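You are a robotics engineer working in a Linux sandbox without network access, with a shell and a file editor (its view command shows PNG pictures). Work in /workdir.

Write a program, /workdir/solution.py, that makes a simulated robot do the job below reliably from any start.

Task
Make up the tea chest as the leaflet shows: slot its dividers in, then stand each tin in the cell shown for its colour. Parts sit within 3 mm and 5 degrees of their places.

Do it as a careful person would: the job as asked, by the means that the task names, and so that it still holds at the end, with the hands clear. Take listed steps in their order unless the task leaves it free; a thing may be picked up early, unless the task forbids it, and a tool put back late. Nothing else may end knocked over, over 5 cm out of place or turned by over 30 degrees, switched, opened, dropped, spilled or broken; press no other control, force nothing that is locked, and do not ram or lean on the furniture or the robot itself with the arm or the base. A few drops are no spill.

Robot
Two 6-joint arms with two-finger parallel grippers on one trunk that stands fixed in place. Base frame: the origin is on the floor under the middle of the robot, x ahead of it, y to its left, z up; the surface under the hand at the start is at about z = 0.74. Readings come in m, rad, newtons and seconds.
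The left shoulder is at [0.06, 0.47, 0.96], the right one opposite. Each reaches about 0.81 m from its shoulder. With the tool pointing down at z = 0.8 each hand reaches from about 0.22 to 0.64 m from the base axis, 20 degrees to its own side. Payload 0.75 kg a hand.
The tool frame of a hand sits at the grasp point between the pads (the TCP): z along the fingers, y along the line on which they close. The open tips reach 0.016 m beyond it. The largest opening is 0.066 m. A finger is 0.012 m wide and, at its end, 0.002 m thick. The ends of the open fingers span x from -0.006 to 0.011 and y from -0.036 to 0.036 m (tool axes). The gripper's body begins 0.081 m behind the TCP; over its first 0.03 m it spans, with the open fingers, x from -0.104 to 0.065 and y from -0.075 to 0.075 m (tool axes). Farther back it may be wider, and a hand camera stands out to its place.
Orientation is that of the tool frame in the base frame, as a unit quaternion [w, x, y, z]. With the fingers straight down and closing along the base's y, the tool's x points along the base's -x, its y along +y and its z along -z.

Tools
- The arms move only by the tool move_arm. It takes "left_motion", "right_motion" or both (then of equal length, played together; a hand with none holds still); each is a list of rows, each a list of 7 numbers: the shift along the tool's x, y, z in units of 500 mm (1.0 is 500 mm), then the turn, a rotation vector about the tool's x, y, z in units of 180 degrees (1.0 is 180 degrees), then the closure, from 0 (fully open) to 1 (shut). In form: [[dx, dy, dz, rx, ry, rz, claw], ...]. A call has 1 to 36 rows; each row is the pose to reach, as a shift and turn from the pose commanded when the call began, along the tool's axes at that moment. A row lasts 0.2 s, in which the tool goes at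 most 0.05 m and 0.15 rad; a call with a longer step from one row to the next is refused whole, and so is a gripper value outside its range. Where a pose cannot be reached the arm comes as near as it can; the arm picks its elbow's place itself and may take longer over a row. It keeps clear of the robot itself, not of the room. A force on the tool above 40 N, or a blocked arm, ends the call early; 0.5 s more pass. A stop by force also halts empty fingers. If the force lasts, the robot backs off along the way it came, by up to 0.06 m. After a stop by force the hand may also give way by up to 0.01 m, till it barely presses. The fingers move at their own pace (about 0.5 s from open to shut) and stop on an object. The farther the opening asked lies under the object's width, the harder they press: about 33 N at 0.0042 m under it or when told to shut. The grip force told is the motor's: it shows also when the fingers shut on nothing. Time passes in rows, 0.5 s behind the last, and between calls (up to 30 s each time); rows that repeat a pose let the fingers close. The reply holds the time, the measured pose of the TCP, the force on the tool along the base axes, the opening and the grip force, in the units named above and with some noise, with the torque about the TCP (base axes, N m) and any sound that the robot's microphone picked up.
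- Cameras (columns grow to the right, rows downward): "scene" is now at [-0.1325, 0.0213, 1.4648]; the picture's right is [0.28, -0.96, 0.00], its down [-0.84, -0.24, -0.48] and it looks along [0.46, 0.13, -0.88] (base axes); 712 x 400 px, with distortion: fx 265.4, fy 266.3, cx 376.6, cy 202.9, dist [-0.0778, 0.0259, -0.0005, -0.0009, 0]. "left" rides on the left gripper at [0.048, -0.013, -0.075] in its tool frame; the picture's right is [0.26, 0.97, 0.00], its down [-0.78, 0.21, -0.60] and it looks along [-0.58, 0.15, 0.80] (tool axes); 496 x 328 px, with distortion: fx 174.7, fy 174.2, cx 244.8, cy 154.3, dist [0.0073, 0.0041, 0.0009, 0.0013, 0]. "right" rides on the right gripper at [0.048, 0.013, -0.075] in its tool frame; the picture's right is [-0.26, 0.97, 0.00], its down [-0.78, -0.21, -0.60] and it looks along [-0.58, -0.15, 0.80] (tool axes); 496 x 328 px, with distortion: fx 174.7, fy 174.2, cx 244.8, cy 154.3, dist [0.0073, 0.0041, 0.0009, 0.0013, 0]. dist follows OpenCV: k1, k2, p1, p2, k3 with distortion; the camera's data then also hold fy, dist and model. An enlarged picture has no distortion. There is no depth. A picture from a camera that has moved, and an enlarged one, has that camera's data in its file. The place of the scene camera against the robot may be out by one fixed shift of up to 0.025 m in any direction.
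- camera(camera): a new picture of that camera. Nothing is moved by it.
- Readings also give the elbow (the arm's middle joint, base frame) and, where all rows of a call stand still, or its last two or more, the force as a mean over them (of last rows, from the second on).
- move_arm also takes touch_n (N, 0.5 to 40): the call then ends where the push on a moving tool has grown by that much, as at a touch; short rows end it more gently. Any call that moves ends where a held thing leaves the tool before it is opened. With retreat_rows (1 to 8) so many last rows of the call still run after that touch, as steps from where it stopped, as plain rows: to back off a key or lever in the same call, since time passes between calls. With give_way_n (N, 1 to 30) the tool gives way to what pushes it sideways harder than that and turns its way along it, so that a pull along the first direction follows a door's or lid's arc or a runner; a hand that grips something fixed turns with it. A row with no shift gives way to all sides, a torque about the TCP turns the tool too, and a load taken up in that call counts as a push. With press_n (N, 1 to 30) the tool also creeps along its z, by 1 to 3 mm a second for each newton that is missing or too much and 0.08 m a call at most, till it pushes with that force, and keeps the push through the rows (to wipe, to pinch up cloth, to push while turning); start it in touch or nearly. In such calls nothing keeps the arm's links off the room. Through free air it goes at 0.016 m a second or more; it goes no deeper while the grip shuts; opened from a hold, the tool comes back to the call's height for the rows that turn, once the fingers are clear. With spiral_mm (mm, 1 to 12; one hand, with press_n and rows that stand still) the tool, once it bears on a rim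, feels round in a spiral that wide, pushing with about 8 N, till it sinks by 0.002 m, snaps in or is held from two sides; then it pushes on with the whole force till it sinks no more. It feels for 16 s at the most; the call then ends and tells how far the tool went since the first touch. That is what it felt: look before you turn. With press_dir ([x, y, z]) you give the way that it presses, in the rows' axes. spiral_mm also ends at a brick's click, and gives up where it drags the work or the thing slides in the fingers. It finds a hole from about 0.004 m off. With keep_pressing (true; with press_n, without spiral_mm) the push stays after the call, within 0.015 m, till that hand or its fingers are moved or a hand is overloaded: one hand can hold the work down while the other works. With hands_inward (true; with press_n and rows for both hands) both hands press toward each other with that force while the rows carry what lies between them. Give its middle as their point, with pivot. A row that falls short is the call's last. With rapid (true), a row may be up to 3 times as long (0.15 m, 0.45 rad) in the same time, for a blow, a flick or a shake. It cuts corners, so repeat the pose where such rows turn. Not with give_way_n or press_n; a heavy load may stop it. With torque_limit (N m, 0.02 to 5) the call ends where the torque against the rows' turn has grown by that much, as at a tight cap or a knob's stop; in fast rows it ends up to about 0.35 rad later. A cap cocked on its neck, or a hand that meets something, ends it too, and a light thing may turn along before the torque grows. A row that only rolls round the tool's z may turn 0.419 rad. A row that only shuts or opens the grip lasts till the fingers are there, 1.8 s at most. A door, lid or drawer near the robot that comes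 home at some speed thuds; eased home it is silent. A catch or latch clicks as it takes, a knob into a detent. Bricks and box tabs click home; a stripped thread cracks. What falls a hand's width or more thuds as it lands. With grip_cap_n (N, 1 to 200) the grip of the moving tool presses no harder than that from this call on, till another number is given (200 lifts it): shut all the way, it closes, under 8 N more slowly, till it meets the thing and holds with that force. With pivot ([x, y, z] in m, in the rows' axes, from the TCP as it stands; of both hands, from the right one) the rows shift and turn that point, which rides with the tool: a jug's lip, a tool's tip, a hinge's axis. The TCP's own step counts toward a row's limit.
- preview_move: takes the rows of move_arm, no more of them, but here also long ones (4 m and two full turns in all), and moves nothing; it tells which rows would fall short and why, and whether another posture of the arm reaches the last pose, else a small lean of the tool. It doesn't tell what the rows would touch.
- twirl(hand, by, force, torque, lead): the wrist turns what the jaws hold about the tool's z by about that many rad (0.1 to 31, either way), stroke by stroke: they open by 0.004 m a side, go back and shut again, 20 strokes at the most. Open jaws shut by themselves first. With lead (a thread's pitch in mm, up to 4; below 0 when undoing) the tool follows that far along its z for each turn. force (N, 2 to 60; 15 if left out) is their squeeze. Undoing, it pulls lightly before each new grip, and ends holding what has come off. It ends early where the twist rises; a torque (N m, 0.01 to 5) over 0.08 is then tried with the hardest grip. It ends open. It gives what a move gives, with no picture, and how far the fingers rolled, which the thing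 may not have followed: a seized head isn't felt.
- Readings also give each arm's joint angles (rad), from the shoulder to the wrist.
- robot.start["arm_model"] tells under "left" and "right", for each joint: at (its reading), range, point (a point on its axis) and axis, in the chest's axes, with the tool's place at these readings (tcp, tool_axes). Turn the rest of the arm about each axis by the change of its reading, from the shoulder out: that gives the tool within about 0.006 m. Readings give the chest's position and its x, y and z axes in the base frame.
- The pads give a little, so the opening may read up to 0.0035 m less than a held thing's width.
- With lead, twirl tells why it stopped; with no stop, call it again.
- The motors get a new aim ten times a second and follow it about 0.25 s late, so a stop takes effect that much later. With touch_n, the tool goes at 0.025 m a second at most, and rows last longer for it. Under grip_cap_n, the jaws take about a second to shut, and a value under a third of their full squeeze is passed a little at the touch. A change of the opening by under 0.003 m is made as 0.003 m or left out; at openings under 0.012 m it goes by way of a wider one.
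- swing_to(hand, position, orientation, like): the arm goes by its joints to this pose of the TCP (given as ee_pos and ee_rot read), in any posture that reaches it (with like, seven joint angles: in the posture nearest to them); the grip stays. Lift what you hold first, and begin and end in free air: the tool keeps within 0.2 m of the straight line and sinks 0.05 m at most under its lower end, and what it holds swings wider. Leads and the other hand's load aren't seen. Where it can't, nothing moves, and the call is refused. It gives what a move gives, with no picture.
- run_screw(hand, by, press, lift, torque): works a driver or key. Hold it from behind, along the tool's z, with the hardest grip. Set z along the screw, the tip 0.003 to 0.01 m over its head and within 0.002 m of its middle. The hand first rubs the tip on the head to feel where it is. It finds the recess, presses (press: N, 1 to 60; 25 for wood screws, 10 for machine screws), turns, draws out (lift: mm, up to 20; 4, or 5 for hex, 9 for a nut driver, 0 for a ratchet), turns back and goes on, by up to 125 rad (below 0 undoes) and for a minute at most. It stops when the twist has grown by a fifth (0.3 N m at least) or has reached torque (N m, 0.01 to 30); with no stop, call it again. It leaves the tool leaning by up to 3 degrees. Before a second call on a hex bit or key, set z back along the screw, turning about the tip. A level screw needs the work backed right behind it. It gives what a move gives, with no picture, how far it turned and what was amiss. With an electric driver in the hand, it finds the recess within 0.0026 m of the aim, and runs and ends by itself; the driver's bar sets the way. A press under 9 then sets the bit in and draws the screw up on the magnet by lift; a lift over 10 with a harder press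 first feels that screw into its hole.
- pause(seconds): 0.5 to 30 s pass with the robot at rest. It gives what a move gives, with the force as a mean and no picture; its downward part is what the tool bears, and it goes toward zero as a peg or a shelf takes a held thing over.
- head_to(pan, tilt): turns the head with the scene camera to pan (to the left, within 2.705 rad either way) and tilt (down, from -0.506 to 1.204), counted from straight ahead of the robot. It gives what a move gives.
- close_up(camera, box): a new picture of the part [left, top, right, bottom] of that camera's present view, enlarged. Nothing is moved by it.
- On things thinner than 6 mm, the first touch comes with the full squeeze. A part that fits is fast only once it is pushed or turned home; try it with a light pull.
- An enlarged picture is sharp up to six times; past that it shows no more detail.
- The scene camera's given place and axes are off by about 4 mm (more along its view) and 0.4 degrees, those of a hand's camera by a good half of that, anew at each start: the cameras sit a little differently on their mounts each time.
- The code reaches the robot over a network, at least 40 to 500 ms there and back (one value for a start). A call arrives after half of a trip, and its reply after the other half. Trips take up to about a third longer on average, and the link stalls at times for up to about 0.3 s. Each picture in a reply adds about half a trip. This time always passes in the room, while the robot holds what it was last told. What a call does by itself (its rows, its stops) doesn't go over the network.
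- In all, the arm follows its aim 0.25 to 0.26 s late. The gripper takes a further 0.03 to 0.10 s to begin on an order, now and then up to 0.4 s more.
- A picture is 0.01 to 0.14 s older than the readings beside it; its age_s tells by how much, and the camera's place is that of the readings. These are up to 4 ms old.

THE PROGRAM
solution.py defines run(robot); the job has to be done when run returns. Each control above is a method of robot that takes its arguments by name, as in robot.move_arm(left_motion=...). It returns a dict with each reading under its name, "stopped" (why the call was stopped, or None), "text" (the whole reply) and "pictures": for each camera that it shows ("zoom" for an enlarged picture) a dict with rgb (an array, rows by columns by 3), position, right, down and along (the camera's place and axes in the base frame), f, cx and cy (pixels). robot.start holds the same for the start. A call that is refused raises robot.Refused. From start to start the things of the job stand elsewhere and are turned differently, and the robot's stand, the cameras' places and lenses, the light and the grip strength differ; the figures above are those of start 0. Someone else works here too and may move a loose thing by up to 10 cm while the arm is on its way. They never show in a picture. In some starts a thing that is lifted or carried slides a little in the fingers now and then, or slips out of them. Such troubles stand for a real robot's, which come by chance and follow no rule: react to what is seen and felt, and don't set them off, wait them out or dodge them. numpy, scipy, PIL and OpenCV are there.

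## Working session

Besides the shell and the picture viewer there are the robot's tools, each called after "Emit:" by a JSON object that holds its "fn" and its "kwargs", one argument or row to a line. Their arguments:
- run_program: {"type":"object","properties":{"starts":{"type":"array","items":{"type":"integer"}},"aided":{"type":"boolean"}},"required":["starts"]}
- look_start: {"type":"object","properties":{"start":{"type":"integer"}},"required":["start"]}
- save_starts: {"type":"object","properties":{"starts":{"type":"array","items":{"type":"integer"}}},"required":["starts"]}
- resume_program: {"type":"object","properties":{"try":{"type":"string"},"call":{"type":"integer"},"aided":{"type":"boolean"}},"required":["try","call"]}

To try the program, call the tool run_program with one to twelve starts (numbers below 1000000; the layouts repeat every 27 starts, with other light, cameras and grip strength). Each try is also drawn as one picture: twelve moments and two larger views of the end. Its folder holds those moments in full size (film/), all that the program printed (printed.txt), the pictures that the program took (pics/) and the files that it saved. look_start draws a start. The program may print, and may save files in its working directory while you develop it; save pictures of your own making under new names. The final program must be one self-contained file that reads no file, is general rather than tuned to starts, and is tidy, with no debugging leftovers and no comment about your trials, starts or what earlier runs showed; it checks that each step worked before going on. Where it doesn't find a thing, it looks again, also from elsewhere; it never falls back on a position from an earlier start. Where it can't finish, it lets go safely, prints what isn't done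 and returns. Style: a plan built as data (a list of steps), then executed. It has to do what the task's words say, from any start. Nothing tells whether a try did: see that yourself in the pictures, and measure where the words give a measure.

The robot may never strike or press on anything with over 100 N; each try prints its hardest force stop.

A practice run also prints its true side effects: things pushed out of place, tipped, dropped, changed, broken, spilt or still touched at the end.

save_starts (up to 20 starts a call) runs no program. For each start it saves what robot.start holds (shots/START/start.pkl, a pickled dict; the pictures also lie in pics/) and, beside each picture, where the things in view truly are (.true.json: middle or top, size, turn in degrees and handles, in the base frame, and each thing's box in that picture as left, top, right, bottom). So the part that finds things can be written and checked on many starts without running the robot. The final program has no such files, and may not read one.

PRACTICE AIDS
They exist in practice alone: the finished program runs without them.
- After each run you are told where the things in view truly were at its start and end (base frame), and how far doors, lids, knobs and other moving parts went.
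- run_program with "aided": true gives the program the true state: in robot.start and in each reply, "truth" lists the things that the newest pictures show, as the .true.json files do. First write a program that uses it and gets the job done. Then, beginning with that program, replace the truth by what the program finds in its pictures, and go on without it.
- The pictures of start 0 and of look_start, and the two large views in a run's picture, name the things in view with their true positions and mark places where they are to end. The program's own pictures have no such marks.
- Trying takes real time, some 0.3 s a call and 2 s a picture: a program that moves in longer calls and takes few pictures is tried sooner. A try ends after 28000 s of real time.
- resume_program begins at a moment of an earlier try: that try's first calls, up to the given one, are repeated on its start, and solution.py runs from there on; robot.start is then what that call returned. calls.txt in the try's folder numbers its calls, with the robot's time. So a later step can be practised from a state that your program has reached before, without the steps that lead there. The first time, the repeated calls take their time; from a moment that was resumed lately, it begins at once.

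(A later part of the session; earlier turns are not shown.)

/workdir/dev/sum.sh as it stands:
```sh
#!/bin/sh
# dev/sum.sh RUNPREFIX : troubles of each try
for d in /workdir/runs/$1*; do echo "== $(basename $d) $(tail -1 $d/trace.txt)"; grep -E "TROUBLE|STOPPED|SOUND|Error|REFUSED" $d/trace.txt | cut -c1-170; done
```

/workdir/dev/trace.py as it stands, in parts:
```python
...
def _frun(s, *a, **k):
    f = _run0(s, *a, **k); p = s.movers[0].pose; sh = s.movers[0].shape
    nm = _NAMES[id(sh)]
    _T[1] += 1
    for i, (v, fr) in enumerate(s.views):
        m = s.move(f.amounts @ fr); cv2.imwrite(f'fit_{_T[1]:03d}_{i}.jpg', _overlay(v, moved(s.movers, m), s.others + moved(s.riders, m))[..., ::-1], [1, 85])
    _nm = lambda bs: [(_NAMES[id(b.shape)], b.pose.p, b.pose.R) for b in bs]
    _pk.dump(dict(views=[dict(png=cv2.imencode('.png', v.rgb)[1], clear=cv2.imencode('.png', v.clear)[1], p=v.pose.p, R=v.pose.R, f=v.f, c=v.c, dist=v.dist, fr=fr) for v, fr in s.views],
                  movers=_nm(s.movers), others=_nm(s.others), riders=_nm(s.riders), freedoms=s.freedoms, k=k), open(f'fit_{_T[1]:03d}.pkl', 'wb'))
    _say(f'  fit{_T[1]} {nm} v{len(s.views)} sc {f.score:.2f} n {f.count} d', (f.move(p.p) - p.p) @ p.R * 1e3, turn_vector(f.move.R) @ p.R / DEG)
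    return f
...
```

```bash
cd /workdir && cat src/g_lookout.py
```

```text
# ---------------------------------------------------------------- keeping track of the table

WORK_AREA = box_points(np.array([0.17, 0.72, -0.55, 0.55, TABLE, TABLE + TIN_H]), 1)
WHOLE_TABLE = box_points(np.array([0.17, 0.8, -0.8, 0.8, TABLE, TABLE + TIN_H]), 1)
LEAFLET_AREA = box_points(np.array([0.58, 0.85, -0.42, 0.52, TABLE, TABLE + 0.28]), 1)
DIVIDERS = ("long divider", "first short divider", "second short divider", "third short divider")
TIN_NAMES = [colour + " tin" for colour in TINS]
DIVIDER_PLACES = [Pose(Z * FLOOR)] + [Pose((x, 0, FLOOR), turn(Z * np.pi / 2)) for x in (-PITCH, 0, PITCH)]
SLOTS = {name: body.pose for name, body in zip(DIVIDERS, RACKED)}
SHAPES = {"chest": CHEST, **{name: body.shape for name, body in zip(DIVIDERS, RACKED)},
          **dict(zip(TIN_NAMES, TINS.values()))}

# A pose as one picture shows it, with the doubt that is left of it.
Sight = namedtuple("Sight", "pose doubt")


def level(pose, height=0.0):
    return on_table(pose.p[0], pose.p[1], pose.yaw, height)


def squared(shape, hold):
    """A part's pose in the tool frame, brought square between the pads."""
    across = hold.R[:, np.abs(hold.R[1]).argmax()]
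    hold = hold.turned(np.cross(across, Y) * np.sign(across[1]), PAD)
    return hold.shifted(-Y * hold(shape.centre)[1])


def seated(shape, local, slack=0.0):
    """Whether a part is well within its tolerance, given its pose against its place."""
    askew = 0 if isinstance(shape, Tin) else wrap(local.yaw, np.pi)
    off = np.linalg.norm(local(shape.centre) - shape.centre)
    return off < 2.4 * MM + slack and max(abs(askew), local.tilt) < 4 * DEG


def begun(shape, local):
    """Whether a part is well on its way in, given its pose against its place."""
    askew = 0 if isinstance(shape, Tin) else wrap(local.yaw, np.pi)
    return np.hypot(*local.p[:2]) < 0.007 and local.p[2] < 0.028 and max(abs(askew), local.tilt) < 9 * DEG


def match(name, views, movers, freedoms, others=(), riders=(), least=0.42, fewest=20):
    """The fit of these bodies to the pictures; trouble if they don't show there."""
    fit = Fitter(views, movers, freedoms, others, riders).run()
    if fit.score < least or fit.count < fewest:
        raise Trouble(f"the {name} is not where it was expected")
    return fit


class Lookout:
    """What stands where, as the cameras have shown it."""

    def __init__(self, robot):
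        self.robot = robot
        self.arms = [Arm(robot, "left"), Arm(robot, "right")]
        self.mend, self.wide, self.latest, self.close_view, self.chest = Pose(), None, None, None, None
        self.loose, self.fitted, self.places = {}, {}, dict(zip(DIVIDERS, DIVIDER_PLACES))
        self.before, self.misses, self.reasons = {}, Counter(), {}

    def inside(self, chest, kind=object):
        return [Body(shape, chest @ pose) for shape, pose in self.fitted.values() if isinstance(shape, kind)]

    def others(self, *but):
        return [body for name, body in self.loose.items() if name not in but] + [PLATE]

    def everything(self, *but):
        return self.others(*but) + [Body(CHEST, self.chest)] + self.inside(self.chest)

    def partner(self, arm):
        return self.arms[1 - self.arms.index(arm)]

    def missing(self):
        """The parts that are neither in their places nor in a hand."""
        return [name for name in self.places if name not in [*self.fitted, *(arm.held for arm in self.arms)]]

    def racked(self):
        """The dividers that are taken to be in their stand."""
        stand = self.loose["stand"].pose
        return [name for name in DIVIDERS
                if name in self.loose and self.loose[name].pose.gap(stand @ SLOTS[name])[0] < 0.012]

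    # ------------------------------------------------------------ the scene camera

    def overhead(self, points):
        """An enlarged picture of these points from the scene camera, without the robot's own parts."""
        box = self.wide.box(self.mend.inv()(points))
        view = View(self.robot.close_up(camera="scene", box=box)["pictures"]["zoom"], self.mend)
        view.blank(box_points(np.array([0, 0.18, -0.6, 0.6, 0.83, 0.835]), 1))
        for arm in self.arms:
            if not arm.resting:
                view.blank_arm(arm)
        return view

    def clear_view(self):
        for arm in self.arms:
            arm.park()
        if self.wide is None:
            self.robot.head_to(pan=0.0, tilt=0.9)
            self.wide = View(self.robot.camera(camera="scene")["pictures"]["scene"])
        self.latest = Survey(self.overhead(WORK_AREA))
        return self.latest

    def sight_chest(self, view, chest, freedoms, others=(), least=0.45, fewest=20):
        movers, riders = [Body(CHEST, chest)] + self.inside(chest, Blocks), self.inside(chest, Tin)
        fit = match("chest", [view], movers, freedoms, [*others, *self.others()], riders, least, fewest)
        return Sight(fit.move @ chest, fit.narrow(freedoms))

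    def find_chest(self, survey):
        """The chest as the scene camera sees it, turned the way that it was last known to be."""
        found, eye = survey.chest().pose, survey.view.pose.p
        if self.chest is not None and abs(wrap(found.yaw - self.chest.yaw)) > np.pi / 2:
            found = spun(found, np.pi)
        for pose in (found,) if self.chest is None else (found, self.chest):
            ray = unit(pose.p - eye) * (0.02 if self.chest is None else MM)
            rough = np.vstack([anywhere(pose.p, 0.002, 0.2 * DEG), along_table(pose.p, 0.005, 2 * DEG), slides(ray)])
            fine = np.vstack([anywhere(pose.p, 0.002, 0.3 * DEG), slides(ray / 3)])
            with suppress(Trouble):
                pose = self.sight_chest(survey.view, pose, rough).pose
                view = self.overhead(pose(CHEST.hull * 1.2))
                pose = self.sight_chest(view, pose, fine, least=0.55).pose
                view.pose, self.close_view = level(pose) @ pose.inv() @ view.pose, view
                return pose
        raise Trouble("the chest is not in view")

    def find_leaflet(self):
        survey = Survey(self.overhead(LEAFLET_AREA))
        found = survey.leaflet()
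        if found.score > 0.3:
            self.loose["leaflet"] = Body(LEAFLET, found.pose)
        return survey

    def find_stand(self, survey):
        """Finds the stand with the dividers that are still in it, near where it last stood."""
        names, yaws, allowed = DIVIDERS, np.arange(0, 360, 4) * DEG, True
        if "stand" in self.loose:
            names, last = self.racked(), self.loose["stand"].pose
            yaws, allowed = last.yaw + np.arange(-40, 41, 4) * DEG, np.linalg.norm(GRID - last.p, axis=2) < 0.14
        racked = {name: Body(SHAPES[name], SLOTS[name]) for name in names}
        found = survey.stand(racked.values(), yaws, allowed)
        if found.score > 0.3:
            self.loose["stand"] = Body(STAND, found.pose)
        if "stand" not in self.loose:
            raise Trouble("the dividers are not in view")
        self.loose.update(zip(racked, moved(racked.values(), self.loose["stand"].pose)))

    def find_tins(self, survey):
        leaflet = self.loose["leaflet"].pose
        allowed = LEAFLET.distance(leaflet.inv()(GRID.reshape(-1, 3))).reshape(GRID.shape[:2]) > 0.018
        for name in set(self.missing()) - set(DIVIDERS):
            shape, tracker = SHAPES[name], Tracker(survey, SHAPES[name])
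            colour, pose = survey.tin(shape.shade, allowed)
            score, pose = tracker.sweep(pose, 0.035)
            if name in self.loose and tracker.sweep(self.loose[name].pose, 0.003).score > score - 0.05 or colour < 0.15:
                continue
            pose, sunk = tracker.lowered(pose, 0), tracker.lowered(pose, FLOOR)
            cell = min(self.chest(CELLS), key=lambda cell: np.linalg.norm(cell - sunk.p)) + Z * FLOOR
            self.loose[name] = Body(shape, Pose(cell) if np.linalg.norm(cell - sunk.p) < PITCH / 2 else pose)

    def survey(self):
        """Finds the chest and, roughly, everything that is not in it yet."""
        survey = self.clear_view()
        self.chest = level(self.find_chest(survey))
        self.find_leaflet()
        self.find_tins(survey)
        survey.view.blank(self.chest(CHEST.hull))
        self.find_stand(survey)

    def read_leaflet(self):
        self.clear_view()
        survey = self.find_leaflet()
        if "leaflet" not in self.loose:
            raise Trouble("the leaflet is not in view")
        layout, miss = survey.layout(self.loose["leaflet"].pose)
        if miss > 0.55:
            raise Trouble("the leaflet cannot be read")
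        self.places.update({colour + " tin": Pose(cell + Z * FLOOR) for colour, cell in zip(layout, CELLS)})

    # ------------------------------------------------------------ parts that are not held

    def sight_stand(self, view, blur):
        group = ["stand"] + self.racked()
        freedoms = np.vstack([blur, along_table(self.loose["stand"].pose.p, 0.005, 2 * DEG)])
        move = match("stand", [view], [self.loose[name] for name in group], freedoms, self.everything(*group)).move
        self.loose.update(zip(group, moved([self.loose[name] for name in group], move)))

    def sight_loose(self, view, name, blur, least, hands=()):
        """Mends a loose part's pose by a picture; blur is the doubt about the camera's pose."""
        shape, pose = self.loose[name]
        along, across, _ = pose.R.T
        play = slides(X * 0.005, Y * 0.005)
        if name in DIVIDERS:
            play = np.vstack([slides(along * 2 * MM, across * 0.4 * MM),
                              swivels(pose.p, along * 1.5 * DEG, Z * 0.4 * DEG)])
        if pose.tilt > 3 * DEG or pose.p[2] > TABLE + FLOOR + 0.005:
            play = anywhere(pose(shape.centre), 2 * MM, 2 * DEG)
        around = [*self.everything(name), *hands]
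        fit = match(name, [view], [Body(shape, pose)], np.vstack([blur, play]), around, least=least)
        self.loose[name] = Body(shape, fit.move @ pose)
        return self.loose[name].pose

    def pinpoint(self, name):
        """Makes sure by an enlarged picture that a part stands where it is taken to."""
        shape, pose = self.loose[name]
        blur = anywhere(pose.p, MM, 0.2 * DEG)
        view = self.overhead(pose(shape.centre) + CUBE * (0.105 if name in DIVIDERS else 0.035))
        if name in self.racked():
            self.sight_stand(view, blur)
        self.sight_loose(view, name, blur, 0.48)

    def sight_placed(self, view, name, chest):
        """The pose against its place of a part that is in it, or nearly."""
        shape, place = SHAPES[name], chest @ self.places[name]
        along, across, _ = place.R.T
        play = np.vstack([slides(along * 0.5 * MM, across * 0.4 * MM, Z * 2.5 * MM), swivels(place.p, across * 1.5 * DEG)])
        if name not in DIVIDERS:
            play = slides(X * 2 * MM, Y * 2 * MM)
        freedoms = np.vstack([play, anywhere(place.p, 0.2 * MM, 0.2 * DEG)])
        around = [Body(CHEST, chest)] + moved([body for other, body in self.fitted.items() if other != name], chest)
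        return place.inv() @ match(name, [view], [Body(shape, place)], freedoms, around, least=0.36).move @ place

    def review(self, name):
        """Books a part that the last survey shows in its place as fitted or, if it is not quite home, as loose."""
        shape, place = SHAPES[name], self.chest @ self.places[name]
        self.fitted.pop(name, None)
        if name not in DIVIDERS and self.latest.tin_colour(place(ring(0.012, TIN_H))) != shape.shade:
            raise Trouble(f"the {name} is not in its cell")
        local = self.sight_placed(self.close_view, name, self.chest)
        self.loose[name] = Body(shape, place @ local)
        if seated(shape, local):
            self.fitted[name] = Body(self.loose.pop(name).shape, self.places[name])

    def inspect(self, names):
        """Looks these parts over with the hands clear."""
        self.survey()
        for name in names:
            with suppress(Trouble):
                self.review(name)

    def locate(self, name):
        """Makes sure where a part is: where it was last seen, in its place, in its slot or elsewhere."""
        shape, place, trusted = SHAPES[name], self.chest @ self.places[name], self.misses[name] % 3 < 2
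        self.before.setdefault(name, self.latest.view)
        if trusted and name in self.loose and not begun(shape, place.inv() @ self.loose[name].pose):
            with suppress(Trouble):
                return self.pinpoint(name)
        with suppress(Trouble):
            return self.review(name)
        if trusted and name in DIVIDERS:
            self.loose[name] = Body(shape, self.loose["stand"].pose @ SLOTS[name])
            with suppress(Trouble):
                return self.pinpoint(name)
        self.loose.pop(name, None)
        self.search(name)

    def go(self, arm, goal):
        """Brings one arm to a pose over the table, the other one being out of the way."""
        self.partner(arm).park()
        arm.bias = None
        points, leaflet = hand_points(WIDEST), self.loose["leaflet"]
        if any(clearance(pose(points), [leaflet]) < 0.004 for pose in arm.route(goal)[:-1]):
            for end in (arm.tool, goal):
                arm.travel(arm.within_reach(end.shifted(leaflet.pose.R[:, 1] * -0.07)))
        arm.travel(goal)

    def look_from(self, arm, pose):
        arm.claw = 1.0 if arm.held else 0.0
        self.go(arm, pose)
        return arm.look()

    def trackers(self, name):
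        """Looks for a part from one place after another."""
        shape, known = SHAPES[name], self.everything()
        yield Tracker(self.clear_view(), shape, known, self.before[name])
        for arm in self.arms:
            for pose in list(self.viewpoints(arm, np.array([0.35, arm.chain.shoulder[1] / 2, TABLE + 0.15])))[:2]:
                yield Tracker(Survey(self.look_from(arm, pose)), shape, known)
        self.clear_view()
        yield Tracker(Survey(self.overhead(WHOLE_TABLE)), shape, known)

    def search(self, name):
        """Finds a part however it lies, by its colour and by what has changed on the table."""
        for tracker in self.trackers(name):
            for point in tracker.patches():
                with suppress(Trouble):
                    return self.examine(name, point)
        raise Trouble(f"the {name} is nowhere in view")

    def examine(self, name, point):
        """Works out how a part lies near a point, from the scene camera and the hands'."""
        shape, known = SHAPES[name], self.everything()
        arms = sorted(self.arms, key=lambda arm: np.linalg.norm(arm.chain.shoulder - point))
        posts = [(arm, pose) for arm in arms for pose in self.viewpoints(arm, point + Z * 0.02)]
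        near = [Tracker(Survey(self.look_from(*post)), shape, known) for post in posts[:3]]
        self.clear_view()
        region, poses = point + CUBE * (shape.radius + 0.05), None
        for _ in range(2):
            survey = Survey(self.overhead(region))
            trackers = [Tracker(survey, shape, known, self.before[name])] + near
            score, pose = resting_pose(trackers, poses or likely_poses(trackers, point), known)
            region, poses = np.vstack([pose(shape.hull) + 0.015 * step for step in CUBE]), [pose]
        if score < 0.55 or name not in DIVIDERS and survey.tin_colour(pose(shape.skin[:, 0])) != shape.shade:
            raise Trouble(f"the {name} is not there")
        self.loose[name] = Body(shape, pose)

    # ------------------------------------------------------------ the part in the fingers

    def sight_held(self, arm, own, outer, shared, around, loose):
        """Sets how the part sits in the fingers; gives the twist that mends what the outer views were aligned by.

        Outer are views from elsewhere, each with the doubt about its pose; shared is a doubt that they all have.
        A loose part may have slid or swung in the fingers since it was last seen.
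        """
        shape, pad, (x, y, z) = SHAPES[arm.held], arm.tool(PAD), arm.tool.R.T
        slide, swing = (3 * MM, 4 * DEG) if loose else (MM, 2 * DEG)
        play = np.vstack([slides(x * slide, y * 0.5 * MM, z * slide),
                          swivels(pad, x * 0.4 * DEG, y * swing, z * 0.25 * DEG)])
        views = [view for view, _ in outer] + [own]
        blocks = [shared, play] + [doubt for _, doubt in outer] + [slides(*np.eye(3) * 0.3 * MM)]
        common, freedoms, *sways = apart(blocks)
        sways = [sway - common for sway in sways[:-1]] + sways[-1:]
        order = -1 if isinstance(shape, Tin) else 1
        poses, fits = [], []
        for angle, drop in product((0, -10 * DEG, 10 * DEG), (0, 0.014, 0.007)):
            poses.append(arm.tool @ squared(shape, arm.hold.turned(Y * angle, PAD).shifted(-drop * arm.tool.R[2])))
            fits.append(Fitter(views[::order], [Body(shape, poses[-1])], freedoms, around, sways=sways[::order]).run())
            if fits[-1].score > (0.48 if loose else 0.36) or fits[0].count < 40:
                break
        best = likeliest(fits)
        if fits[best].score < 0.33:
            if fits[0].count < 40:
                return np.zeros(6)
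            raise Trouble(f"the {arm.held} does not show in the fingers")
        arm.hold = arm.tool.inv() @ fits[best].move @ poses[best]
        return fits[best].amounts[:len(shared)] @ shared

    def check_hold(self, arm):
        """Finds how the part sits in the fingers, away from the chest."""
        own = arm.look()
        arm.check_grip()
        scene = self.overhead(arm.tool.p + CUBE * 0.105)
        doubt = anywhere(arm.tool.p, 1.5 * MM, 0.3 * DEG)
        self.sight_held(arm, own, [(scene, doubt)], 0 * doubt, self.everything(), True)

    def observe(self, arm, place, loose=False):
        """Finds how the part sits in the fingers, and gives its place as this hand sees it."""
        own, watcher = arm.look(), self.partner(arm)
        arm.check_grip()
        held = Body(SHAPES[arm.held], arm.tool @ arm.hold)
        region = np.vstack([pose(held.shape.hull) + 0.015 * step for pose in (held.pose, self.chest @ place) for step in CUBE])
        nudge, sights = along_table(self.chest.p, 0.003, 1 * DEG), []
        with suppress(Trouble):
            scene, blur = self.overhead(np.vstack([region, self.chest(CHEST.hull)])), anywhere(self.chest.p, 0.6 * MM, 0.15 * DEG)
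            sights.append((scene, self.sight_chest(scene, self.chest, np.vstack([blur, nudge]), [held], 0.55, 150)))
            self.chest, nudge = level(sights[0][1].pose), nudge / 8
        if not watcher.resting:
            with suppress(Trouble):
                side, blur = watcher.look(region), anywhere(region.mean(0), 0.0025, 0.4 * DEG)
                side.blank_arm(arm)
                sights.insert(0, (side, self.sight_chest(side, self.chest, blur, [held])))
        chest = (arm.bias or Pose()) @ self.chest
        doubt = np.vstack([anywhere(arm.tool.p, 1.2 * MM, 0.25 * DEG) * (0.5 if arm.bias else 1), nudge])
        try:
            chest, doubt = self.sight_chest(own, chest, doubt, [held], 0.4)
        except Trouble:
            if not sights:
                raise
        for view, sight in sights:
            view.pose = chest @ sight.pose.inv() @ view.pose
        shared = np.vstack([doubt, slides(X * 0.5 * MM, Y * 0.5 * MM, unit(chest.p - own.pose.p) * 1.2 * MM)])
        around = [Body(CHEST, chest)] + self.inside(chest) + self.others()
        outer = [(view, sight.doubt) for view, sight in sights]
        chest = twisted(chest, self.sight_held(arm, own, outer, shared, around, loose))
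        arm.bias = chest @ self.chest.inv()
        return chest @ place

    # ------------------------------------------------------------ getting the hands' bearings

    def viewpoints(self, arm, point):
        """Poses from which a hand's camera has a point in clear view from different sides."""
        away, points = point - arm.chain.shoulder, hand_points(WIDEST)
        for swing, slant in ((-40, 35), (0, 12), (45, 35), (0, 48)):
            for extra in range(0, 40, 4):
                heading = np.arctan2(away[1], away[0]) + swing * DEG
                angle = (slant + extra) * DEG
                pose = arm.facing(point, heading, angle, 0.2 / np.cos(angle))
                if arm.strain(pose) < 3 and pose.p[0] > 0.16 and clearance(pose(points), self.others()) > 0.015:
                    yield pose
                    break

    def label_side(self, view, chest):
        """Evidence that the label is on the chest's -y wall (above 0) or on its +y wall (below 0)."""
        evidence = 0.0
        for side in (-1, 1):
            points = chest([(x, side * CHEST_W / 2, 0.026) for x in (-0.08, -0.06, 0.06, 0.08, -0.03, -0.01, 0.01, 0.03)])
            pixels, rays = view.project(points), unit(points - view.pose.p)
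            reach = cast(view.pose.p, rays, [Body(CHEST, chest)] + self.others())[0]
            seen = view.shows(pixels) & (reach > np.linalg.norm(points - view.pose.p, axis=1) - 0.002)
            if -side * (rays @ chest.R[:, 1]).mean() > 0.2 and seen[:4].sum() > 1 and seen[4:].sum() > 2:
                redness = tone(view.sample(pixels) + 4)[:, 0]
                greener = np.median(redness[:4][seen[:4]]) - np.median(redness[4:][seen[4:]])
                evidence -= side * np.clip(greener / 0.12 - 1, -1, 1)
        return evidence

    def take_bearings(self):
        """Looks at the chest with all cameras, and works out their errors and those of the joints' readings."""
        self.chest, self.mend = None, Pose()
        survey = self.clear_view()
        first = self.find_chest(survey)
        self.chest, sights = level(first), []
        evidence = self.label_side(survey.view, first)
        for arm in self.arms:
            for pose in list(self.viewpoints(arm, self.chest.p + Z * 0.03)):
                arm.travel(pose)
                view = arm.look()
                known = sum(sight[0] is arm for sight in sights)
                if not known:
                    arm.find_mount(view)
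                roll = swivels(arm.tool.p, arm.tool.R[:, 2] * (1.5 if known else 5) * DEG)
                freedoms = np.vstack([anywhere(arm.tool.p, 0.004 if known else 0.01, 1.3 * DEG), roll])
                fit = Fitter([view], [Body(CHEST, self.chest)], freedoms).run(seeds=500, keep=6)
                if fit.score > 0.55 and fit.count > 100:
                    evidence += self.label_side(view, fit.move @ self.chest)
                    sights.append((arm, arm.q, arm.tool.inv() @ fit.move @ self.chest))
                    self.reconcile(first, sights)
            arm.park()
        if any(sum(sight[0] is arm for sight in sights) < 2 for arm in self.arms) or self.reconcile(first, sights) > 3:
            raise Trouble("the hands' cameras do not agree on where the chest is")
        if abs(evidence) < 0.5:
            raise Trouble("the chest's label is not in view")
        self.mend = self.chest @ first.inv()
        self.chest = spun(self.chest, 0 if evidence > 0 else np.pi)
        if self.find_chest(self.clear_view()).gap(self.chest)[0] > 0.004:
            raise Trouble("the chest was moved while the cameras looked at it")

    def reconcile(self, first, sights):
        """Sets the joints' offsets and the chest's pose that suit all sights best; gives the worst miss."""
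        likely = np.tile([0.01, 0.01, 0.01, 0.025, 0.025, 0.08], 2)

        def misses(x):
            chest, out = on_table(*x[12:]), []
            for arm, q, in_hand in sights:
                seen = arm.chain.forward(q + x[:12].reshape(2, 6)[self.arms.index(arm)])[0] @ in_hand
                out += [(seen.p - chest.p) / (0.6 * MM), turn_vector(seen.R @ chest.R.T) / (0.25 * DEG)]
            return np.r_[x[:12] / likely, (x[12:14] - first.p[:2]) / 0.015, wrap(x[14] - first.yaw) / (0.6 * DEG),
                         np.concatenate(out)]

        start = np.r_[self.arms[0].offsets, self.arms[1].offsets, self.chest.p[:2], self.chest.yaw]
        result = least_squares(misses, start, x_scale=0.01)
        self.arms[0].offsets, self.arms[1].offsets = result.x[:12].reshape(2, 6)
        self.chest = on_table(*result.x[12:])
        return np.abs(result.fun[15:]).max()
```

```bash
cd /workdir && cat src/d_arm.py && dev/sum.sh 030
```

```text
# ---------------------------------------------------------------- arms

class Chain:
    """The six joints of one arm."""

    def __init__(self, model, trunk):
        self.real = real = [i for i, axis in enumerate(model["axis"]) if np.linalg.norm(axis) > 0.5]
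        self.home, self.limits = np.array(model["at"])[real], np.array(model["range"])[real]
        self.points = trunk(np.array(model["point"])[real])
        self.axes = unit(np.array(model["axis"])[real]) @ trunk.R.T
        self.tool = trunk @ Pose(model["tcp"], Rotation.from_matrix(np.transpose(model["tool_axes"])).as_matrix())
        self.shoulder = self.points[1]
        self.wrist = self.tool.inv()(self.points[4])

    def forward(self, q):
        """The tool's pose and its Jacobian."""
        R, t = np.eye(3), np.zeros(3)
        points, axes = np.empty((6, 3)), np.empty((6, 3))
        for i in range(6):
            points[i], axes[i] = R @ self.points[i] + t, R @ self.axes[i]
            step = turn(axes[i] * (q[i] - self.home[i]))
            R, t = step @ R, step @ (t - points[i]) + points[i]
        tool = Pose(t, R) @ self.tool
        return tool, np.vstack([np.cross(axes, tool.p - points).T, axes.T])

    def inverse(self, goal, near=None):
        """Joint angles for a pose, found from those given or from the start's posture."""
        q = self.guess(goal) if near is None else np.array(near, float)
        for _ in range(25):
            tool, jacobian = self.forward(q)
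            miss = np.r_[goal.p - tool.p, turn_vector(goal.R @ tool.R.T)]
            if np.abs(miss).max() < 2e-6:
                break
            step = np.linalg.solve(jacobian.T @ jacobian + 1e-7 * np.eye(6), jacobian.T @ miss)
            q += step * min(1.0, 0.4 / np.abs(step).max())
        if near is None:
            q[5] = wrap(q[5])
        return q

    def guess(self, goal):
        q = self.home.copy()
        here, there = self.points[4] - self.shoulder, goal(self.wrist) - self.shoulder
        q[0] += wrap(np.arctan2(there[1], there[0]) - np.arctan2(here[1], here[0])) * self.axes[0, 2]
        rest = self.forward(q)[0].R.T @ goal.R
        q[5] += np.arctan2(rest[1, 0] - rest[0, 1], rest[0, 0] + rest[1, 1]) * (self.axes[5] @ self.tool.R[:, 2])
        return q

    def stretch(self, goal):
        return np.linalg.norm(goal(self.wrist) - self.shoulder)


def finger_outline(opening):
    """Points on the fingertips' outline as their own camera sees it, and points just inside them."""
    edge, inner = [], []
    for side in (-1, 1):
        tip, root = finger_sections(opening, side)[:2]
        for a, b, count in ((tip[3], root[3], 14), (tip[0], root[0], 14), (tip[0], tip[2], 3)):
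            points = np.linspace(a, b, count + 2)[1:-1]
            edge.append(np.stack([points, points + MM * unit(b - a)], 1))
            inner += [(tip.mean(0) + root.mean(0)) / 2] * count
    return np.vstack(edge), np.array(inner)


MOUNTS = {"left": Pose((0.0477, -0.0127, -0.0747), turn((-0.54377, -0.41822, 1.26341))),
          "right": Pose((0.0477, 0.0127, -0.0747), turn((-0.44843, -0.58231, 1.75917)))}
EASY_REACH, FULL_REACH = 0.592, 0.602

# How far a joint's command has to lead it, in rad: a fixed part, and a part per metre of the tool's lever on it.
SAG = np.array([[0, 3, -5, 0, 0, 0], [0, 45, 17, 40, 35, 0]]) * 0.001
FRICTION = np.array([[5, 2.5, 6, 3, 2, 5.5], [0, 22, 10, 0, 0, 0]]) * 0.001


def reach_cost(stretch):
    return (np.maximum(stretch - 0.5, 0) / 0.06) ** 2 + (np.maximum(stretch - 0.56, 0) / 0.018) ** 2


class Arm:
    """One arm with its hand and camera. Poses are true ones: the readings' errors are taken out."""

    def __init__(self, robot, side):
        self.robot, self.side = robot, side
        trunk = Pose(robot.start["chest position"], np.transpose(robot.start["chest axes"]))
        self.chain = Chain(robot.start["arm_model"][side], trunk)
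        self.rest = Pose(self.chain.shoulder + [0.19, np.copysign(0.08, self.chain.shoulder[1]), 0.12], hand_axes(0))
        self.mount, self.offsets = MOUNTS[side], np.zeros(6)
        self.aim, self.adrift, self.resting = self.chain.home, True, False
        self.sag, self.friction = SAG[0], FRICTION[0]
        self.claw, self.bias, self.last_view = 0.0, None, None
        self.held, self.hold, self.width, self.source = None, None, None, None
        self.read(robot.start)

    @property
    def tool(self):
        return self.chain.forward(self.q + self.offsets)[0]

    @property
    def hand(self):
        return Body(hand_shape(self.opening), self.tool)

    def read(self, reply):
        quaternion = np.roll(reply[self.side + "_ee_rot"], -1)
        pose = Pose(reply[self.side + "_ee_pos"], Rotation.from_quat(quaternion).as_matrix())
        self.joints = np.array(reply[self.side + "_joint angles"])
        self.q = self.chain.inverse(pose, self.joints[self.chain.real])
        self.opening, self.elbow = reply[self.side + "_opening"], np.array(reply[self.side + "_elbow"])

    def look(self, points=None):
        """A picture from the hand's camera; with points, an enlarged one of them."""
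        if points is None:
            view = self.last_view = View(self.robot.camera(camera=self.side)["pictures"][self.side])
        else:
            box = self.last_view.box((self.last_view.pose @ (self.tool @ self.mount).inv())(points))
            view = View(self.robot.close_up(camera=self.side, box=box)["pictures"]["zoom"])
        self.q = self.chain.inverse(view.pose @ MOUNTS[self.side].inv(), self.q)
        view.pose = self.tool @ self.mount
        view.blank_fingers(self.tool, self.opening, 0.012)
        return view

    def facing(self, point, heading, slant, distance):
        """The pose in which the camera has a point in clear view, slant counted from straight down."""
        R = hand_axes(heading, slant - 17 * DEG)
        return Pose(point - distance * hand_axes(heading, slant)[:, 2] - R @ self.mount.p, R)

    def find_mount(self, view):
        """Works out where the camera sits from the outline of its own fingers."""
        edge, inner = (self.tool(points) for points in finger_outline(self.opening))
        pixels = view.project(edge)
        normal = unit(pixels[:, 1] - pixels[:, 0])[:, ::-1] * [-1, 1]
        normal *= np.sign(((pixels[:, 0] - view.project(inner)) * normal).sum(1))[:, None]
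        grey, best = view.smooth.mean(2), np.zeros(3)
        lattice = np.stack(np.meshgrid(*[np.arange(-10, 11)] * 3), -1).reshape(-1, 3) * [1, 1, 2] @ view.pose.R.T
        for step, probe, full in ((0.7 * MM, 1.5, 40), (0.12 * MM, 0.8, 120)):
            shifts = best + lattice * step
            pixels = view.project(edge[:, 0] - shifts[:, None])
            rise = view.sample(pixels + probe * normal, grey) - view.sample(pixels - probe * normal, grey)
            best = shifts[np.tanh(rise / full).mean(1).argmax()]
        self.mount = self.mount.shifted(best @ self.tool.R)
        view.pose = self.tool @ self.mount

    def strain(self, goal, margin=1.0):
        """How awkward a pose is for the arm; infinite where it is not in reach with that share of a margin."""
        stretch = self.chain.stretch(goal)
        if not 0.2 < stretch < EASY_REACH + 0.008 * (1 - margin):
            return np.inf
        q = self.chain.inverse(goal)
        spare = np.minimum(q - self.chain.limits[:, 0], self.chain.limits[:, 1] - q)
        if (spare < margin * np.array([0.1, 0.04, 0.1, 0.3, 0.1, 0.3])).any() or q[4] < 0.1 + 0.14 * margin:
            return np.inf
        return reach_cost(stretch) + 0.12 * q[5] ** 2 + 0.5 * q[3] ** 2 + 20 * max(0.5 - q[4], 0) ** 2

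    def send(self, aims):
        """Commands the joints through these angles, in as few calls as the rows allow."""
        while aims:
            back, rows = self.chain.forward(self.aim)[0].inv(), []
            for aim in aims[:36]:
                step = back @ self.chain.forward(aim)[0]
                if rows and np.linalg.norm(turn_vector(step.R)) > 2.6:
                    break
                rows.append([*(step.p / 0.5), *(turn_vector(step.R) / np.pi), self.claw])
            reply = self.robot.move_arm(**{self.side + "_motion": np.array(rows).tolist()})
            self.aim, aims, self.resting = aims[len(rows) - 1], aims[len(rows):], False
            self.read(reply)
            if reply["stopped"] or np.abs(self.aim - self.q).max() > 0.15:
                self.aim, self.adrift = self.q, True
                raise Trouble(f"the {self.side} arm was stopped: {reply['stopped']}")

    def play(self, path, free=True):
        """Takes the joints along a path, each commanded ahead by what its friction holds it back."""
        at, mark, lead, aims = self.q, self.q, self.aim - self.q, []
        way = np.zeros(6)
        for q in path:
            moving = np.abs(q - mark) > 0.0012
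            way, mark = np.where(moving, np.sign(q - mark), way), np.where(moving, q, mark)
            lever = self.chain.forward(q)[1][2]
            edge = self.sag + SAG[1] * lever + way * np.maximum(self.friction + FRICTION[1] * np.abs(lever), 0)
            wanted = np.where(moving & (np.abs(lead - edge) > 0.004), edge, lead)
            if np.abs(wanted - lead).max() > 0.008 and np.abs(q - at).max() < 0.04:
                aims.append(at + wanted)
            at, lead = q, wanted
            aims.append(at + lead)
        self.send(aims)
        if free and not self.adrift:
            surprise = np.abs(way) * np.clip(self.aim - self.q - edge, -0.008, 0.008)
            self.sag, self.friction = self.sag + 0.15 * surprise, self.friction + 0.08 * way * surprise

    def follow(self, *goals, pace=0.012, free=True):
        """Moves the tool in straight lines through the goals."""
        here, q, path = self.tool, self.q + self.offsets, []
        for goal in goals:
            if self.chain.stretch(goal) > FULL_REACH:
                raise Trouble(f"the {self.side} arm is too short for the move")
            far, angle = here.gap(goal)
            count = int(max(far / pace, angle / min(4 * pace, 0.1))) + 1
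            for k in range(1, count + 1):
                q = self.chain.inverse(here.towards(goal, k / count), q)
                path.append(q - self.offsets)
            here = goal
        self.play(path, free)

    def within_reach(self, pose):
        """The pose, drawn in toward the shoulder where the arm's length ends."""
        out = pose(self.chain.wrist) - self.chain.shoulder
        return pose.shifted(-unit(out * [1, 1, 0]) * 1.2 * max(np.linalg.norm(out) - FULL_REACH + 0.002, 0))

    def rise(self, by, pace=0.012, free=True):
        self.follow(self.within_reach(self.tool.shifted(Z * by)), pace=pace, free=free)

    def back_off(self, by):
        self.follow(self.within_reach(self.tool @ Pose(-Z * by)), pace=0.006, free=False)

    def route(self, goal):
        """Poses along the straight line to a goal, the hand turning the way that the wrist can."""
        start, first, last = self.tool, self.q + self.offsets, self.chain.inverse(goal)
        count = int(max(start.gap(goal)[0] / 0.035, np.abs(last - first)[[0, 3, 4, 5]].sum() / 0.11)) + 1
        way = [Pose(start.p + share * (goal.p - start.p), self.chain.forward(first + share * (last - first))[0].R)
               for share in np.arange(1, count) / count]
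        return [self.within_reach(pose) for pose in way] + [goal]

    def travel(self, goal):
        self.follow(*self.route(goal), pace=0.04)

    def grip(self, opening):
        self.claw = 1 - opening / WIDEST
        self.send([self.aim] * 2)

    def check_grip(self):
        """Trouble, and an empty hand, unless the fingers stand as far apart as the held part is thick."""
        if self.held and not max(self.width - 0.005, 0.0015) < self.opening < self.width + 0.0015:
            name, self.held = self.held, None
            raise Trouble(f"the {name} is not in the fingers")

    def park(self):
        """Takes the arm out of the way, keeping what it holds level and low."""
        if self.resting:
            return
        goal = self.rest
        if self.held:
            out = self.tool(self.chain.wrist) - self.chain.shoulder
            goal = self.tool.turned(Z * -np.arctan2(out[1], out[0]), self.chain.shoulder)
            goal = goal.shifted(X * (0.3 - np.linalg.norm(out[:2])))
        self.travel(goal)
        if self.adrift:
            self.pin(goal)
        self.resting = not self.held

    def pin(self, pose):
        """A swing by the joints to a pose close by, after which it is known again what is commanded."""
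        quaternion = np.roll(Rotation.from_matrix(pose.R).as_quat(), 1)
        self.read(self.robot.swing_to(hand=self.side, position=pose.p.tolist(), orientation=quaternion.tolist(),
                                      like=self.joints.tolist()))
        self.aim, self.adrift = self.chain.inverse(pose, self.q), False
== 030_start1 [312 558s] END real 474
[273 469s] TROUBLE dropped on purpose
[279 476s] TROUBLE the orange tin is not in its cell
KeyError: 140390612259696
== 030_start3 [312 612s] END real 513
[273 520s] TROUBLE dropped on purpose
[279 527s] TROUBLE the blue tin is not in its cell
KeyError: 139865734206048
== 030_start8 [381 737s] END real 601
[26 77s] TROUBLE the hands' cameras do not agree on where the chest is
[296 560s] TROUBLE dropped on purpose
[302 565s] TROUBLE the black tin is not where it was expected
[314 596s] TROUBLE no arm has a clear way to bring the black tin to its place
[318 596s] TROUBLE no arm has a clear way to bring the black tin to its place
[322 596s] TROUBLE no arm has a clear way to bring the black tin to its place
[340 633s] TROUBLE dropped on purpose
[346 640s] TROUBLE the orange tin is not in its cell
KeyError: 140711530550400
== 030_start9 [1124 2351s] END real 1700
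[258 416s] TROUBLE dropped on purpose
[264 422s] TROUBLE the cream tin is not in its cell
[355 592s] TROUBLE dropped on purpose
[361 600s] TROUBLE the black tin is not where it was expected
[375 631s] TROUBLE the black tin is not there
[386 659s] TROUBLE the black tin is not there
[397 691s] TROUBLE the black tin is not there
[409 718s] TROUBLE the black tin is not there
[420 749s] TROUBLE the black tin is not there
[431 779s] TROUBLE the black tin is not there
[443 810s] TROUBLE the black tin is not there
[453 836s] TROUBLE the black tin is not there
[463 862s] TROUBLE the black tin is not there
[475 888s] TROUBLE the black tin is not there
[486 920s] TROUBLE the black tin is not there
[497 950s] TROUBLE the black tin is not there
[510 984s] TROUBLE the black tin is not there
[520 1010s] TROUBLE the black tin is not there
[530 1034s] TROUBLE the black tin is not there
[530 1034s] TROUBLE the black tin is nowhere in view
[534 1034s] TROUBLE the black tin is not where it was expected
[548 1070s] TROUBLE the black tin is not there
[559 1100s] TROUBLE the black tin is not there
[570 1130s] TROUBLE the black tin is not there
[582 1157s] TROUBLE the black tin is not there
[593 1188s] TROUBLE the black tin is not there
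[604 1218s] TROUBLE the black tin is not there
[616 1249s] TROUBLE the black tin is not there
[626 1276s] TROUBLE the black tin is not there
[636 1301s] TROUBLE the black tin is not there
[648 1328s] TROUBLE the black tin is not there
[659 1362s] TROUBLE the black tin is not there
[669 1387s] TROUBLE the black tin is not there
[681 1412s] TROUBLE the black tin is not there
[692 1447s] TROUBLE the black tin is not there
[702 1473s] TROUBLE the black tin is not there
[702 1473s] TROUBLE the black tin is nowhere in view
[706 1473s] TROUBLE the black tin is not where it was expected
[720 1506s] TROUBLE the black tin is not there
[731 1539s] TROUBLE the black tin is not there
[742 1570s] TROUBLE the black tin is not there
[754 1597s] TROUBLE the black tin is not there
[765 1628s] TROUBLE the black tin is not there
[776 1657s] TROUBLE the black tin is not there
[788 1689s] TROUBLE the black tin is not there
[798 1715s] TROUBLE the black tin is not there
[808 1739s] TROUBLE the black tin is not there
[820 1765s] TROUBLE the black tin is not there
[831 1798s] TROUBLE the black tin is not there
[842 1828s] TROUBLE the black tin is not there
[855 1864s] TROUBLE the black tin is not there
[865 1889s] TROUBLE the black tin is not there
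[875 1914s] TROUBLE the black tin is not there
[875 1914s] TROUBLE the black tin is nowhere in view
[918 1993s] TROUBLE dropped on purpose
[924 2000s] TROUBLE the blue tin is not in its cell
[1015 2147s] TROUBLE dropped on purpose
[1021 2154s] TROUBLE the green tin is not in its cell
[1086 2272s] TROUBLE dropped on purpose
[1092 2277s] TROUBLE the orange tin is not in its cell
KeyError: 140244875663280
```

```bash
cd /workdir && cat src/e_survey.py && sed -i "s/_NAMES\[id(b.shape)\], b.pose.p, b.pose.R) for b in bs\]/_NAMES[id(b.shape)], b.pose.p, b.pose.R) for b in bs if id(b.shape) in _NAMES]/" dev/trace.py && grep -n "_nm = " dev/trace.py
```

```text
# ---------------------------------------------------------------- finding things by their colours

GRID_STEP = 0.003
GRID = np.stack(np.meshgrid(np.arange(0.09, 0.90, GRID_STEP), np.arange(-0.63, 0.66, GRID_STEP), [TABLE],
                            indexing="ij"), -1)[:, :, 0]
PALETTE = {"grey": GREY, "bamboo": BAMBOO, "walnut": WALNUT, "slate": SLATE, **TIN_COLOURS}
PANEL_MIDDLE, PANEL_SCALE = np.array([0.1353, 0.063, 0]), 0.55

UNSEEN = 0.25

Found = namedtuple("Found", "score pose")


def tone(colour):
    """Redness and blueness against green, and brightness, as logarithms."""
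    level = np.log(colour)
    return np.stack([level[..., 0] - level[..., 1], level[..., 2] - level[..., 1], level[..., 1]], -1)


def unlikeness(tones, colour):
    """How far the tones are from a colour in light or shade, in squared likely deviations."""
    wanted = tone(np.array(colour))
    strength, hue = np.linalg.norm(wanted[:2]), np.arctan2(wanted[1], wanted[0])
    off = tones[..., :2] - wanted[:2]
    along = off @ [np.cos(hue), np.sin(hue)] / (0.022 + 0.27 * strength)
    across = off @ [-np.sin(hue), np.cos(hue)] / (0.022 + 0.09 * strength)
    shade = 0.08 if colour == GREY else 0.25
    return along ** 2 + across ** 2 + ((tones[..., 2] - wanted[2] + shade) / (0.15 + shade)) ** 2


def frame(half_x, half_y, height):
    """Points round a rectangle."""
    return np.array([(x * half_x, y * half_y, height) for x in np.linspace(-1, 1, 7) for y in np.linspace(-1, 1, 4)
                     if abs(x) == 1 or abs(y) == 1])


class Survey:
    """Looks for things on the table in one picture."""

    def __init__(self, view):
        self.view = view
        table = view.project(GRID[60:190:4, 40:390:4].reshape(-1, 3))
        seen = view.shows(table)
        white = np.median(view.sample(table[seen]) if seen.any() else view.smooth.reshape(-1, 3), axis=0)
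        self.tones = tone((view.smooth + 4) / (white + 4))
        odds = {name: np.exp(-0.5 * unlikeness(self.tones, colour)) for name, colour in PALETTE.items()}
        total = sum(odds.values()) + 0.002
        self.shares = {name: odd / total for name, odd in odds.items()}
        self.shares["black"] = self.shares["black"] + 0.5 * self.shares["slate"]
        self.shares["brown"] = self.shares["walnut"] + self.shares["orange"] + 0.002 / total
        self.shares["ink"] = 1 - self.shares["grey"]
        self.pixels = {}

    def tin_colour(self, points):
        """The tins' colour that these points show most of."""
        pixels = self.view.project(points)
        return max(TINS, key=lambda name: self.view.sample(pixels, np.float32(self.shares[name] * self.view.clear)).mean())

    def scan(self, name, inside, outside, yaws=(0.0,), allowed=True):
        """The place where that colour shows at the inside points and not at the outside ones."""
        image = (self.shares[name] * self.view.clear).astype(np.float32)
        points = np.vstack([inside, outside])
        weights = np.r_[np.full(len(inside), 1 / len(inside)), np.full(len(outside), -1 / len(outside))]
        heights = np.round(points[:, 2] / 0.002).astype(int)
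        layers = {}
        for height in set(heights):
            if height not in self.pixels:
                self.pixels[height] = self.view.project(GRID + Z * height * 0.002).astype(np.float32)
            layers[height] = np.pad(cv2.remap(image, self.pixels[height], None, cv2.INTER_LINEAR), 100)
        best = Found(-1.0, None)
        for yaw in yaws:
            total = np.zeros(GRID.shape[:2], np.float32)
            steps = np.round(points @ turn(Z * yaw).T / GRID_STEP).astype(int) + 100
            for (i, j, _), height, weight in zip(steps, heights, weights):
                total += np.float32(weight) * layers[height][i:i + len(total), j:j + total.shape[1]]
            total = cv2.GaussianBlur(total, (0, 0), 0.8) * allowed
            index = np.unravel_index(total.argmax(), total.shape)
            if total[index] > best.score:
                best = Found(total[index], Pose(GRID[index], turn(Z * yaw)))
        return best

    def chest(self):
        a, b = CHEST_L / 2, CHEST_W / 2
        inside = np.vstack([frame(a - 0.005, b - 0.005, height) for height in (RIM, 0.004)])
        outside = np.vstack([frame(a + 0.007, b + 0.007, height) for height in (RIM, 0)])
        return self.scan("bamboo", inside, outside, np.arange(0, 180, 3) * DEG)

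    def stand(self, dividers, yaws, allowed):
        inside, outside = [], []
        for shape, pose in dividers:
            half = shape.length / 2
            inside.append(pose([(x * (half - 0.005), 0, z) for x in np.linspace(-1, 1, 6) for z in (0.022, 0.034)]))
            outside.append(pose([(x * (half + 0.009), 0, z) for x in (-1, 1) for z in (0.022, 0.034)]))
            outside.append(pose([(x * half, 0, BOARD_H + 0.006) for x in (-0.8, 0, 0.8)]))
        if not inside:
            return self.scan("slate", frame(0.037, 0.062, STAND_H), frame(0.058, 0.083, STAND_H / 2), yaws, allowed)
        return self.scan("walnut", np.vstack(inside), np.vstack(outside), yaws, allowed)

    def tin(self, colour, allowed):
        inside = np.vstack([ring(0.017, TIN_H), ring(0.013, 0.044, 4), ring(0.013, 0.022, 4), ring(0.013, 0.004, 4)])
        return self.scan(colour, inside, ring(0.033, TIN_H, 12), allowed=allowed)

    @cached_property
    def edges(self):
        """For each of eight directions, how clearly an edge across it shows at or beside each pixel."""
        down, right = np.gradient(self.view.smooth, axis=(0, 1))
        slopes = np.array([np.linalg.norm(np.cos(angle) * right + np.sin(angle) * down, axis=2)
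                           for angle in np.arange(8) * np.pi / 8])
        contrast = np.maximum(slopes - np.roll(slopes, 4, 0), 0) / (self.view.smooth.mean(2) + 40)
        return gaussian_filter(contrast ** 2 / (contrast ** 2 + 0.04 ** 2), (0, 1.2, 1.2))

    def leaflet(self):
        a, b = PANEL_SCALE * CHEST_L / 2, PANEL_SCALE * CHEST_W / 2
        figures = [(x + dx, y - dx / 3, 0) for x, y in ((-0.136, 0.192), (-0.136, 0.075), (0, 0.066))
                   for dx in (-0.033, 0, 0.033)]
        paper = [(x, y, 0) for x in (-0.206, -0.071) for y in (0.075, 0.11, 0.16, 0.22)]
        inside = np.vstack([PANEL_MIDDLE + frame(a - 0.004, b - 0.004, 0), figures])
        outside = np.vstack([PANEL_MIDDLE + frame(a + 0.006, b + 0.006, 0), paper])
        return self.scan("ink", SHEET(inside), SHEET(outside), np.arange(-140, -39, 2.5) * DEG)

    def layout(self, leaflet):
        """The colour that the leaflet's view from above shows in each cell, and how well they all match."""
        discs = [leaflet(SHEET(PANEL_MIDDLE + PANEL_SCALE * cell + ring(0.005, 0))) for cell in CELLS]
        tones = np.median(self.view.sample(self.view.project(discs), self.tones.astype(np.float32)), axis=1)
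        inks = np.array([tone(np.array(colour)) for colour in TIN_COLOURS.values()]) - [0, 0, 0.35]
        misses = np.linalg.norm((tones[:, None] - inks) * [1, 0.6, 0.4], axis=2)
        cells, chosen = linear_sum_assignment(misses)
        return [list(TIN_COLOURS)[k] for k in chosen], misses[cells, chosen].max()


class Tracker:
    """Looks for one part in one picture, by its outline and its colour."""

    MARGIN = 200

    def __init__(self, survey, shape, known=(), before=None):
        """Colour counts only where no known body passes for it; what an earlier picture showed too counts less."""
        self.view = view = survey.view
        self.shape, rays = shape, view.rays(3)
        face = cast(view.pose.p, rays.reshape(-1, 3), known)[1].reshape(rays.shape[:2])
        telling = np.array([1] + [body.shape is not LEAFLET and body.shape.shade != shape.shade for body in known])
        telling = cv2.resize(telling[face // FACES].astype(np.float32), tuple(view.size))
        edges = survey.edges
        if before:
            news = view.news(before)
            telling = np.maximum(0.3 * telling, news)
            edges = edges * np.maximum(0.5, cv2.dilate(news, np.ones((9, 9))))
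        self.colour = cv2.blur(np.float32(survey.shares[shape.shade] * telling), (3, 3)) * view.clear
        layers = np.where(view.clear, [*edges, self.colour], UNSEEN)
        self.layers = np.pad(np.float32(layers), [(0, 0)] + [(self.MARGIN,) * 2] * 2, constant_values=UNSEEN)

    def patches(self):
        """Points over the table where the biggest patches of the part's colour are."""
        view, eye, rays = self.view, self.view.pose.p, self.view.rays()
        points = eye + rays * ((TABLE + 0.04 - eye[2]) / np.minimum(rays[..., 2:], -0.1))
        colour = self.colour * (points[..., 0] > 0.1) * (points[..., 0] < 0.8) * (np.abs(points[..., 1]) < 0.7)
        mass = cv2.GaussianBlur(colour, (0, 0), 0.008 * view.f[0] / (eye[2] - TABLE))
        for _ in range(3):
            index = np.unravel_index(mass.argmax(), mass.shape)
            if mass[index] < 0.1:
                return
            point = points[index]
            for _ in range(4):
                near = np.linalg.norm(points - point, axis=2) < self.shape.radius + 0.01
                point = np.average(points[near], axis=0, weights=colour[near] ** 2 + 1e-6)
            mass[near] = mass[index] = colour[near] = 0
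            yield point

    def sweep(self, pose, reach):
        """How well the picture shows the part within reach of a pose, and the pose shifted across the view to there."""
        view, eye, centre = self.view, self.view.pose.p, pose(self.shape.centre)
        scale = view.f[0] / max(view.pose.inv()(centre)[2], 0.05)
        corners = cv2.convexHull(view.project(pose(self.shape.hull)).astype(np.float32))[:, 0]
        sides = np.roll(corners, -1, 0) - corners
        run = np.r_[0, np.cumsum(np.linalg.norm(sides, axis=1))]
        side, share = np.divmod(np.interp(np.arange(48) / 48 * run[-1], run, np.arange(len(run))), 1)
        side = side.astype(int)
        rim, out = corners[side] + share[:, None] * sides[side], unit(sides[side][:, ::-1] * [1, -1])
        area = np.maximum(self.shape.skin[:, 1] @ pose.R.T @ unit(eye - centre), 0)
        probes = np.vstack([rim, rim + out * (1.5 + 0.003 * scale), view.project(pose(self.shape.skin[area > 0, 0]))])
        layer = np.r_[np.round(np.arctan2(out[:, 1], out[:, 0]) * 8 / np.pi) % 8, np.full(len(probes) - 48, 8)].astype(int)
        weights = np.r_[np.full(48, 1 / 48), np.full(48, -0.6 / 48), 0.6 * area[area > 0] / (area.sum() + 0.1)]
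        half, stride = int(min(reach * scale, self.MARGIN / 2)) + 1, int(scale * 0.001) + 1
        windows = sliding_window_view(self.layers, (2 * half + 1,) * 2, axis=(1, 2))[..., ::stride, ::stride]
        column, row = np.clip(np.round(probes) + self.MARGIN - half, 0, np.array(windows.shape[2:0:-1]) - 1).astype(int).T
        total = np.tensordot(weights.astype(np.float32), windows[layer, row, column], 1)
        down, right = np.array(np.unravel_index(total.argmax(), total.shape)) * stride - half
        return Found(total.max(), pose.shifted(view.pose.R @ [right, down, 0] / scale))

    def lowered(self, pose, height):
        """The pose slid along the line of sight till the part's lowest point is that high over the table."""
        ray = pose(self.shape.centre) - self.view.pose.p
        return pose.shifted(ray / ray[2] * (TABLE + height - pose(self.shape.hull)[:, 2].min()))


def distinct(shape, finds, count):
    """The best few of the finds whose poses differ."""
    chosen = []
    for _, pose in sorted(finds, key=lambda find: -find.score):
        hull = cKDTree(pose(shape.hull))
        if all(hull.query(other(shape.hull))[0].max() > 0.009 for other in chosen):
            chosen.append(pose)
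        if len(chosen) == count:
            break
    return chosen


def likely_poses(trackers, point):
    """Poses of a part near a point: its attitude is searched for in the first picture, its height in the others."""
    first, shape = trackers[0], trackers[0].shape
    finds = [first.sweep(Pose(point - R @ shape.centre, R), 0.04) for R in shape.attitudes]
    poses = [first.lowered(pose, height) for pose in distinct(shape, finds, 40) for height in np.arange(20) * 0.004]
    return distinct(shape, [Found(sum(each.sweep(pose, 0.002).score for each in trackers), pose) for pose in poses], 5)


def laid_down(shape, pose):
    """The nearest pose in which a part rests on the table; a lying tin is rolled till its y is level."""
    if isinstance(shape, Tin) and abs(pose.R[2, 2]) < 0.98:
        pose = spun(pose, np.arctan2(pose.R[2, 1], pose.R[2, 0]))
    upward = pose.R[:, np.abs(pose.R[2]).argmax()]
    slant = np.cross(upward, Z) * np.sign(upward[2])
    laid = pose.turned(unit(slant) * np.arcsin(np.linalg.norm(slant)), pose(shape.centre))
    return laid.shifted(Z * (TABLE - laid(shape.hull)[:, 2].min()))


def resting_pose(trackers, poses, known):
    """How a part lies, worked out from these rough poses, and how well the pictures bear that out."""
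    shape, views = trackers[0].shape, [tracker.view for tracker in trackers]

    def fitted(pose, play=anywhere):
        blurs = [slides(*np.eye(3) * 1.5 * MM)] * len(views)
        freedoms, *sways = apart([play(pose(shape.centre), 0.003, 5 * DEG)] + blurs)
        fit = Fitter(views, [Body(shape, pose)], freedoms, known, sways=sways).run()
        shown = trackers[0].sweep(fit.move @ pose, 0.003).score
        return Found(fit.score * fit.count / (fit.count + 25) + 0.3 * shown, fit.move @ pose)

    def best(finds):
        return max(finds, key=lambda find: find.score)

    found = best([fitted(pose) for pose in poses])
    for _ in range(2):
        middle = found.pose(shape.centre)
        found = best([fitted(found.pose.turned(found.pose.R[:, 0] * flip, middle)) for flip in (0, np.pi)])
    laid = fitted(laid_down(shape, found.pose), along_table)
    return laid if laid.score > found.score - 0.1 else found
34:    _nm = lambda bs: [(_NAMES[id(b.shape)], b.pose.p, b.pose.R) for b in bs if id(b.shape) in _NAMES]
```

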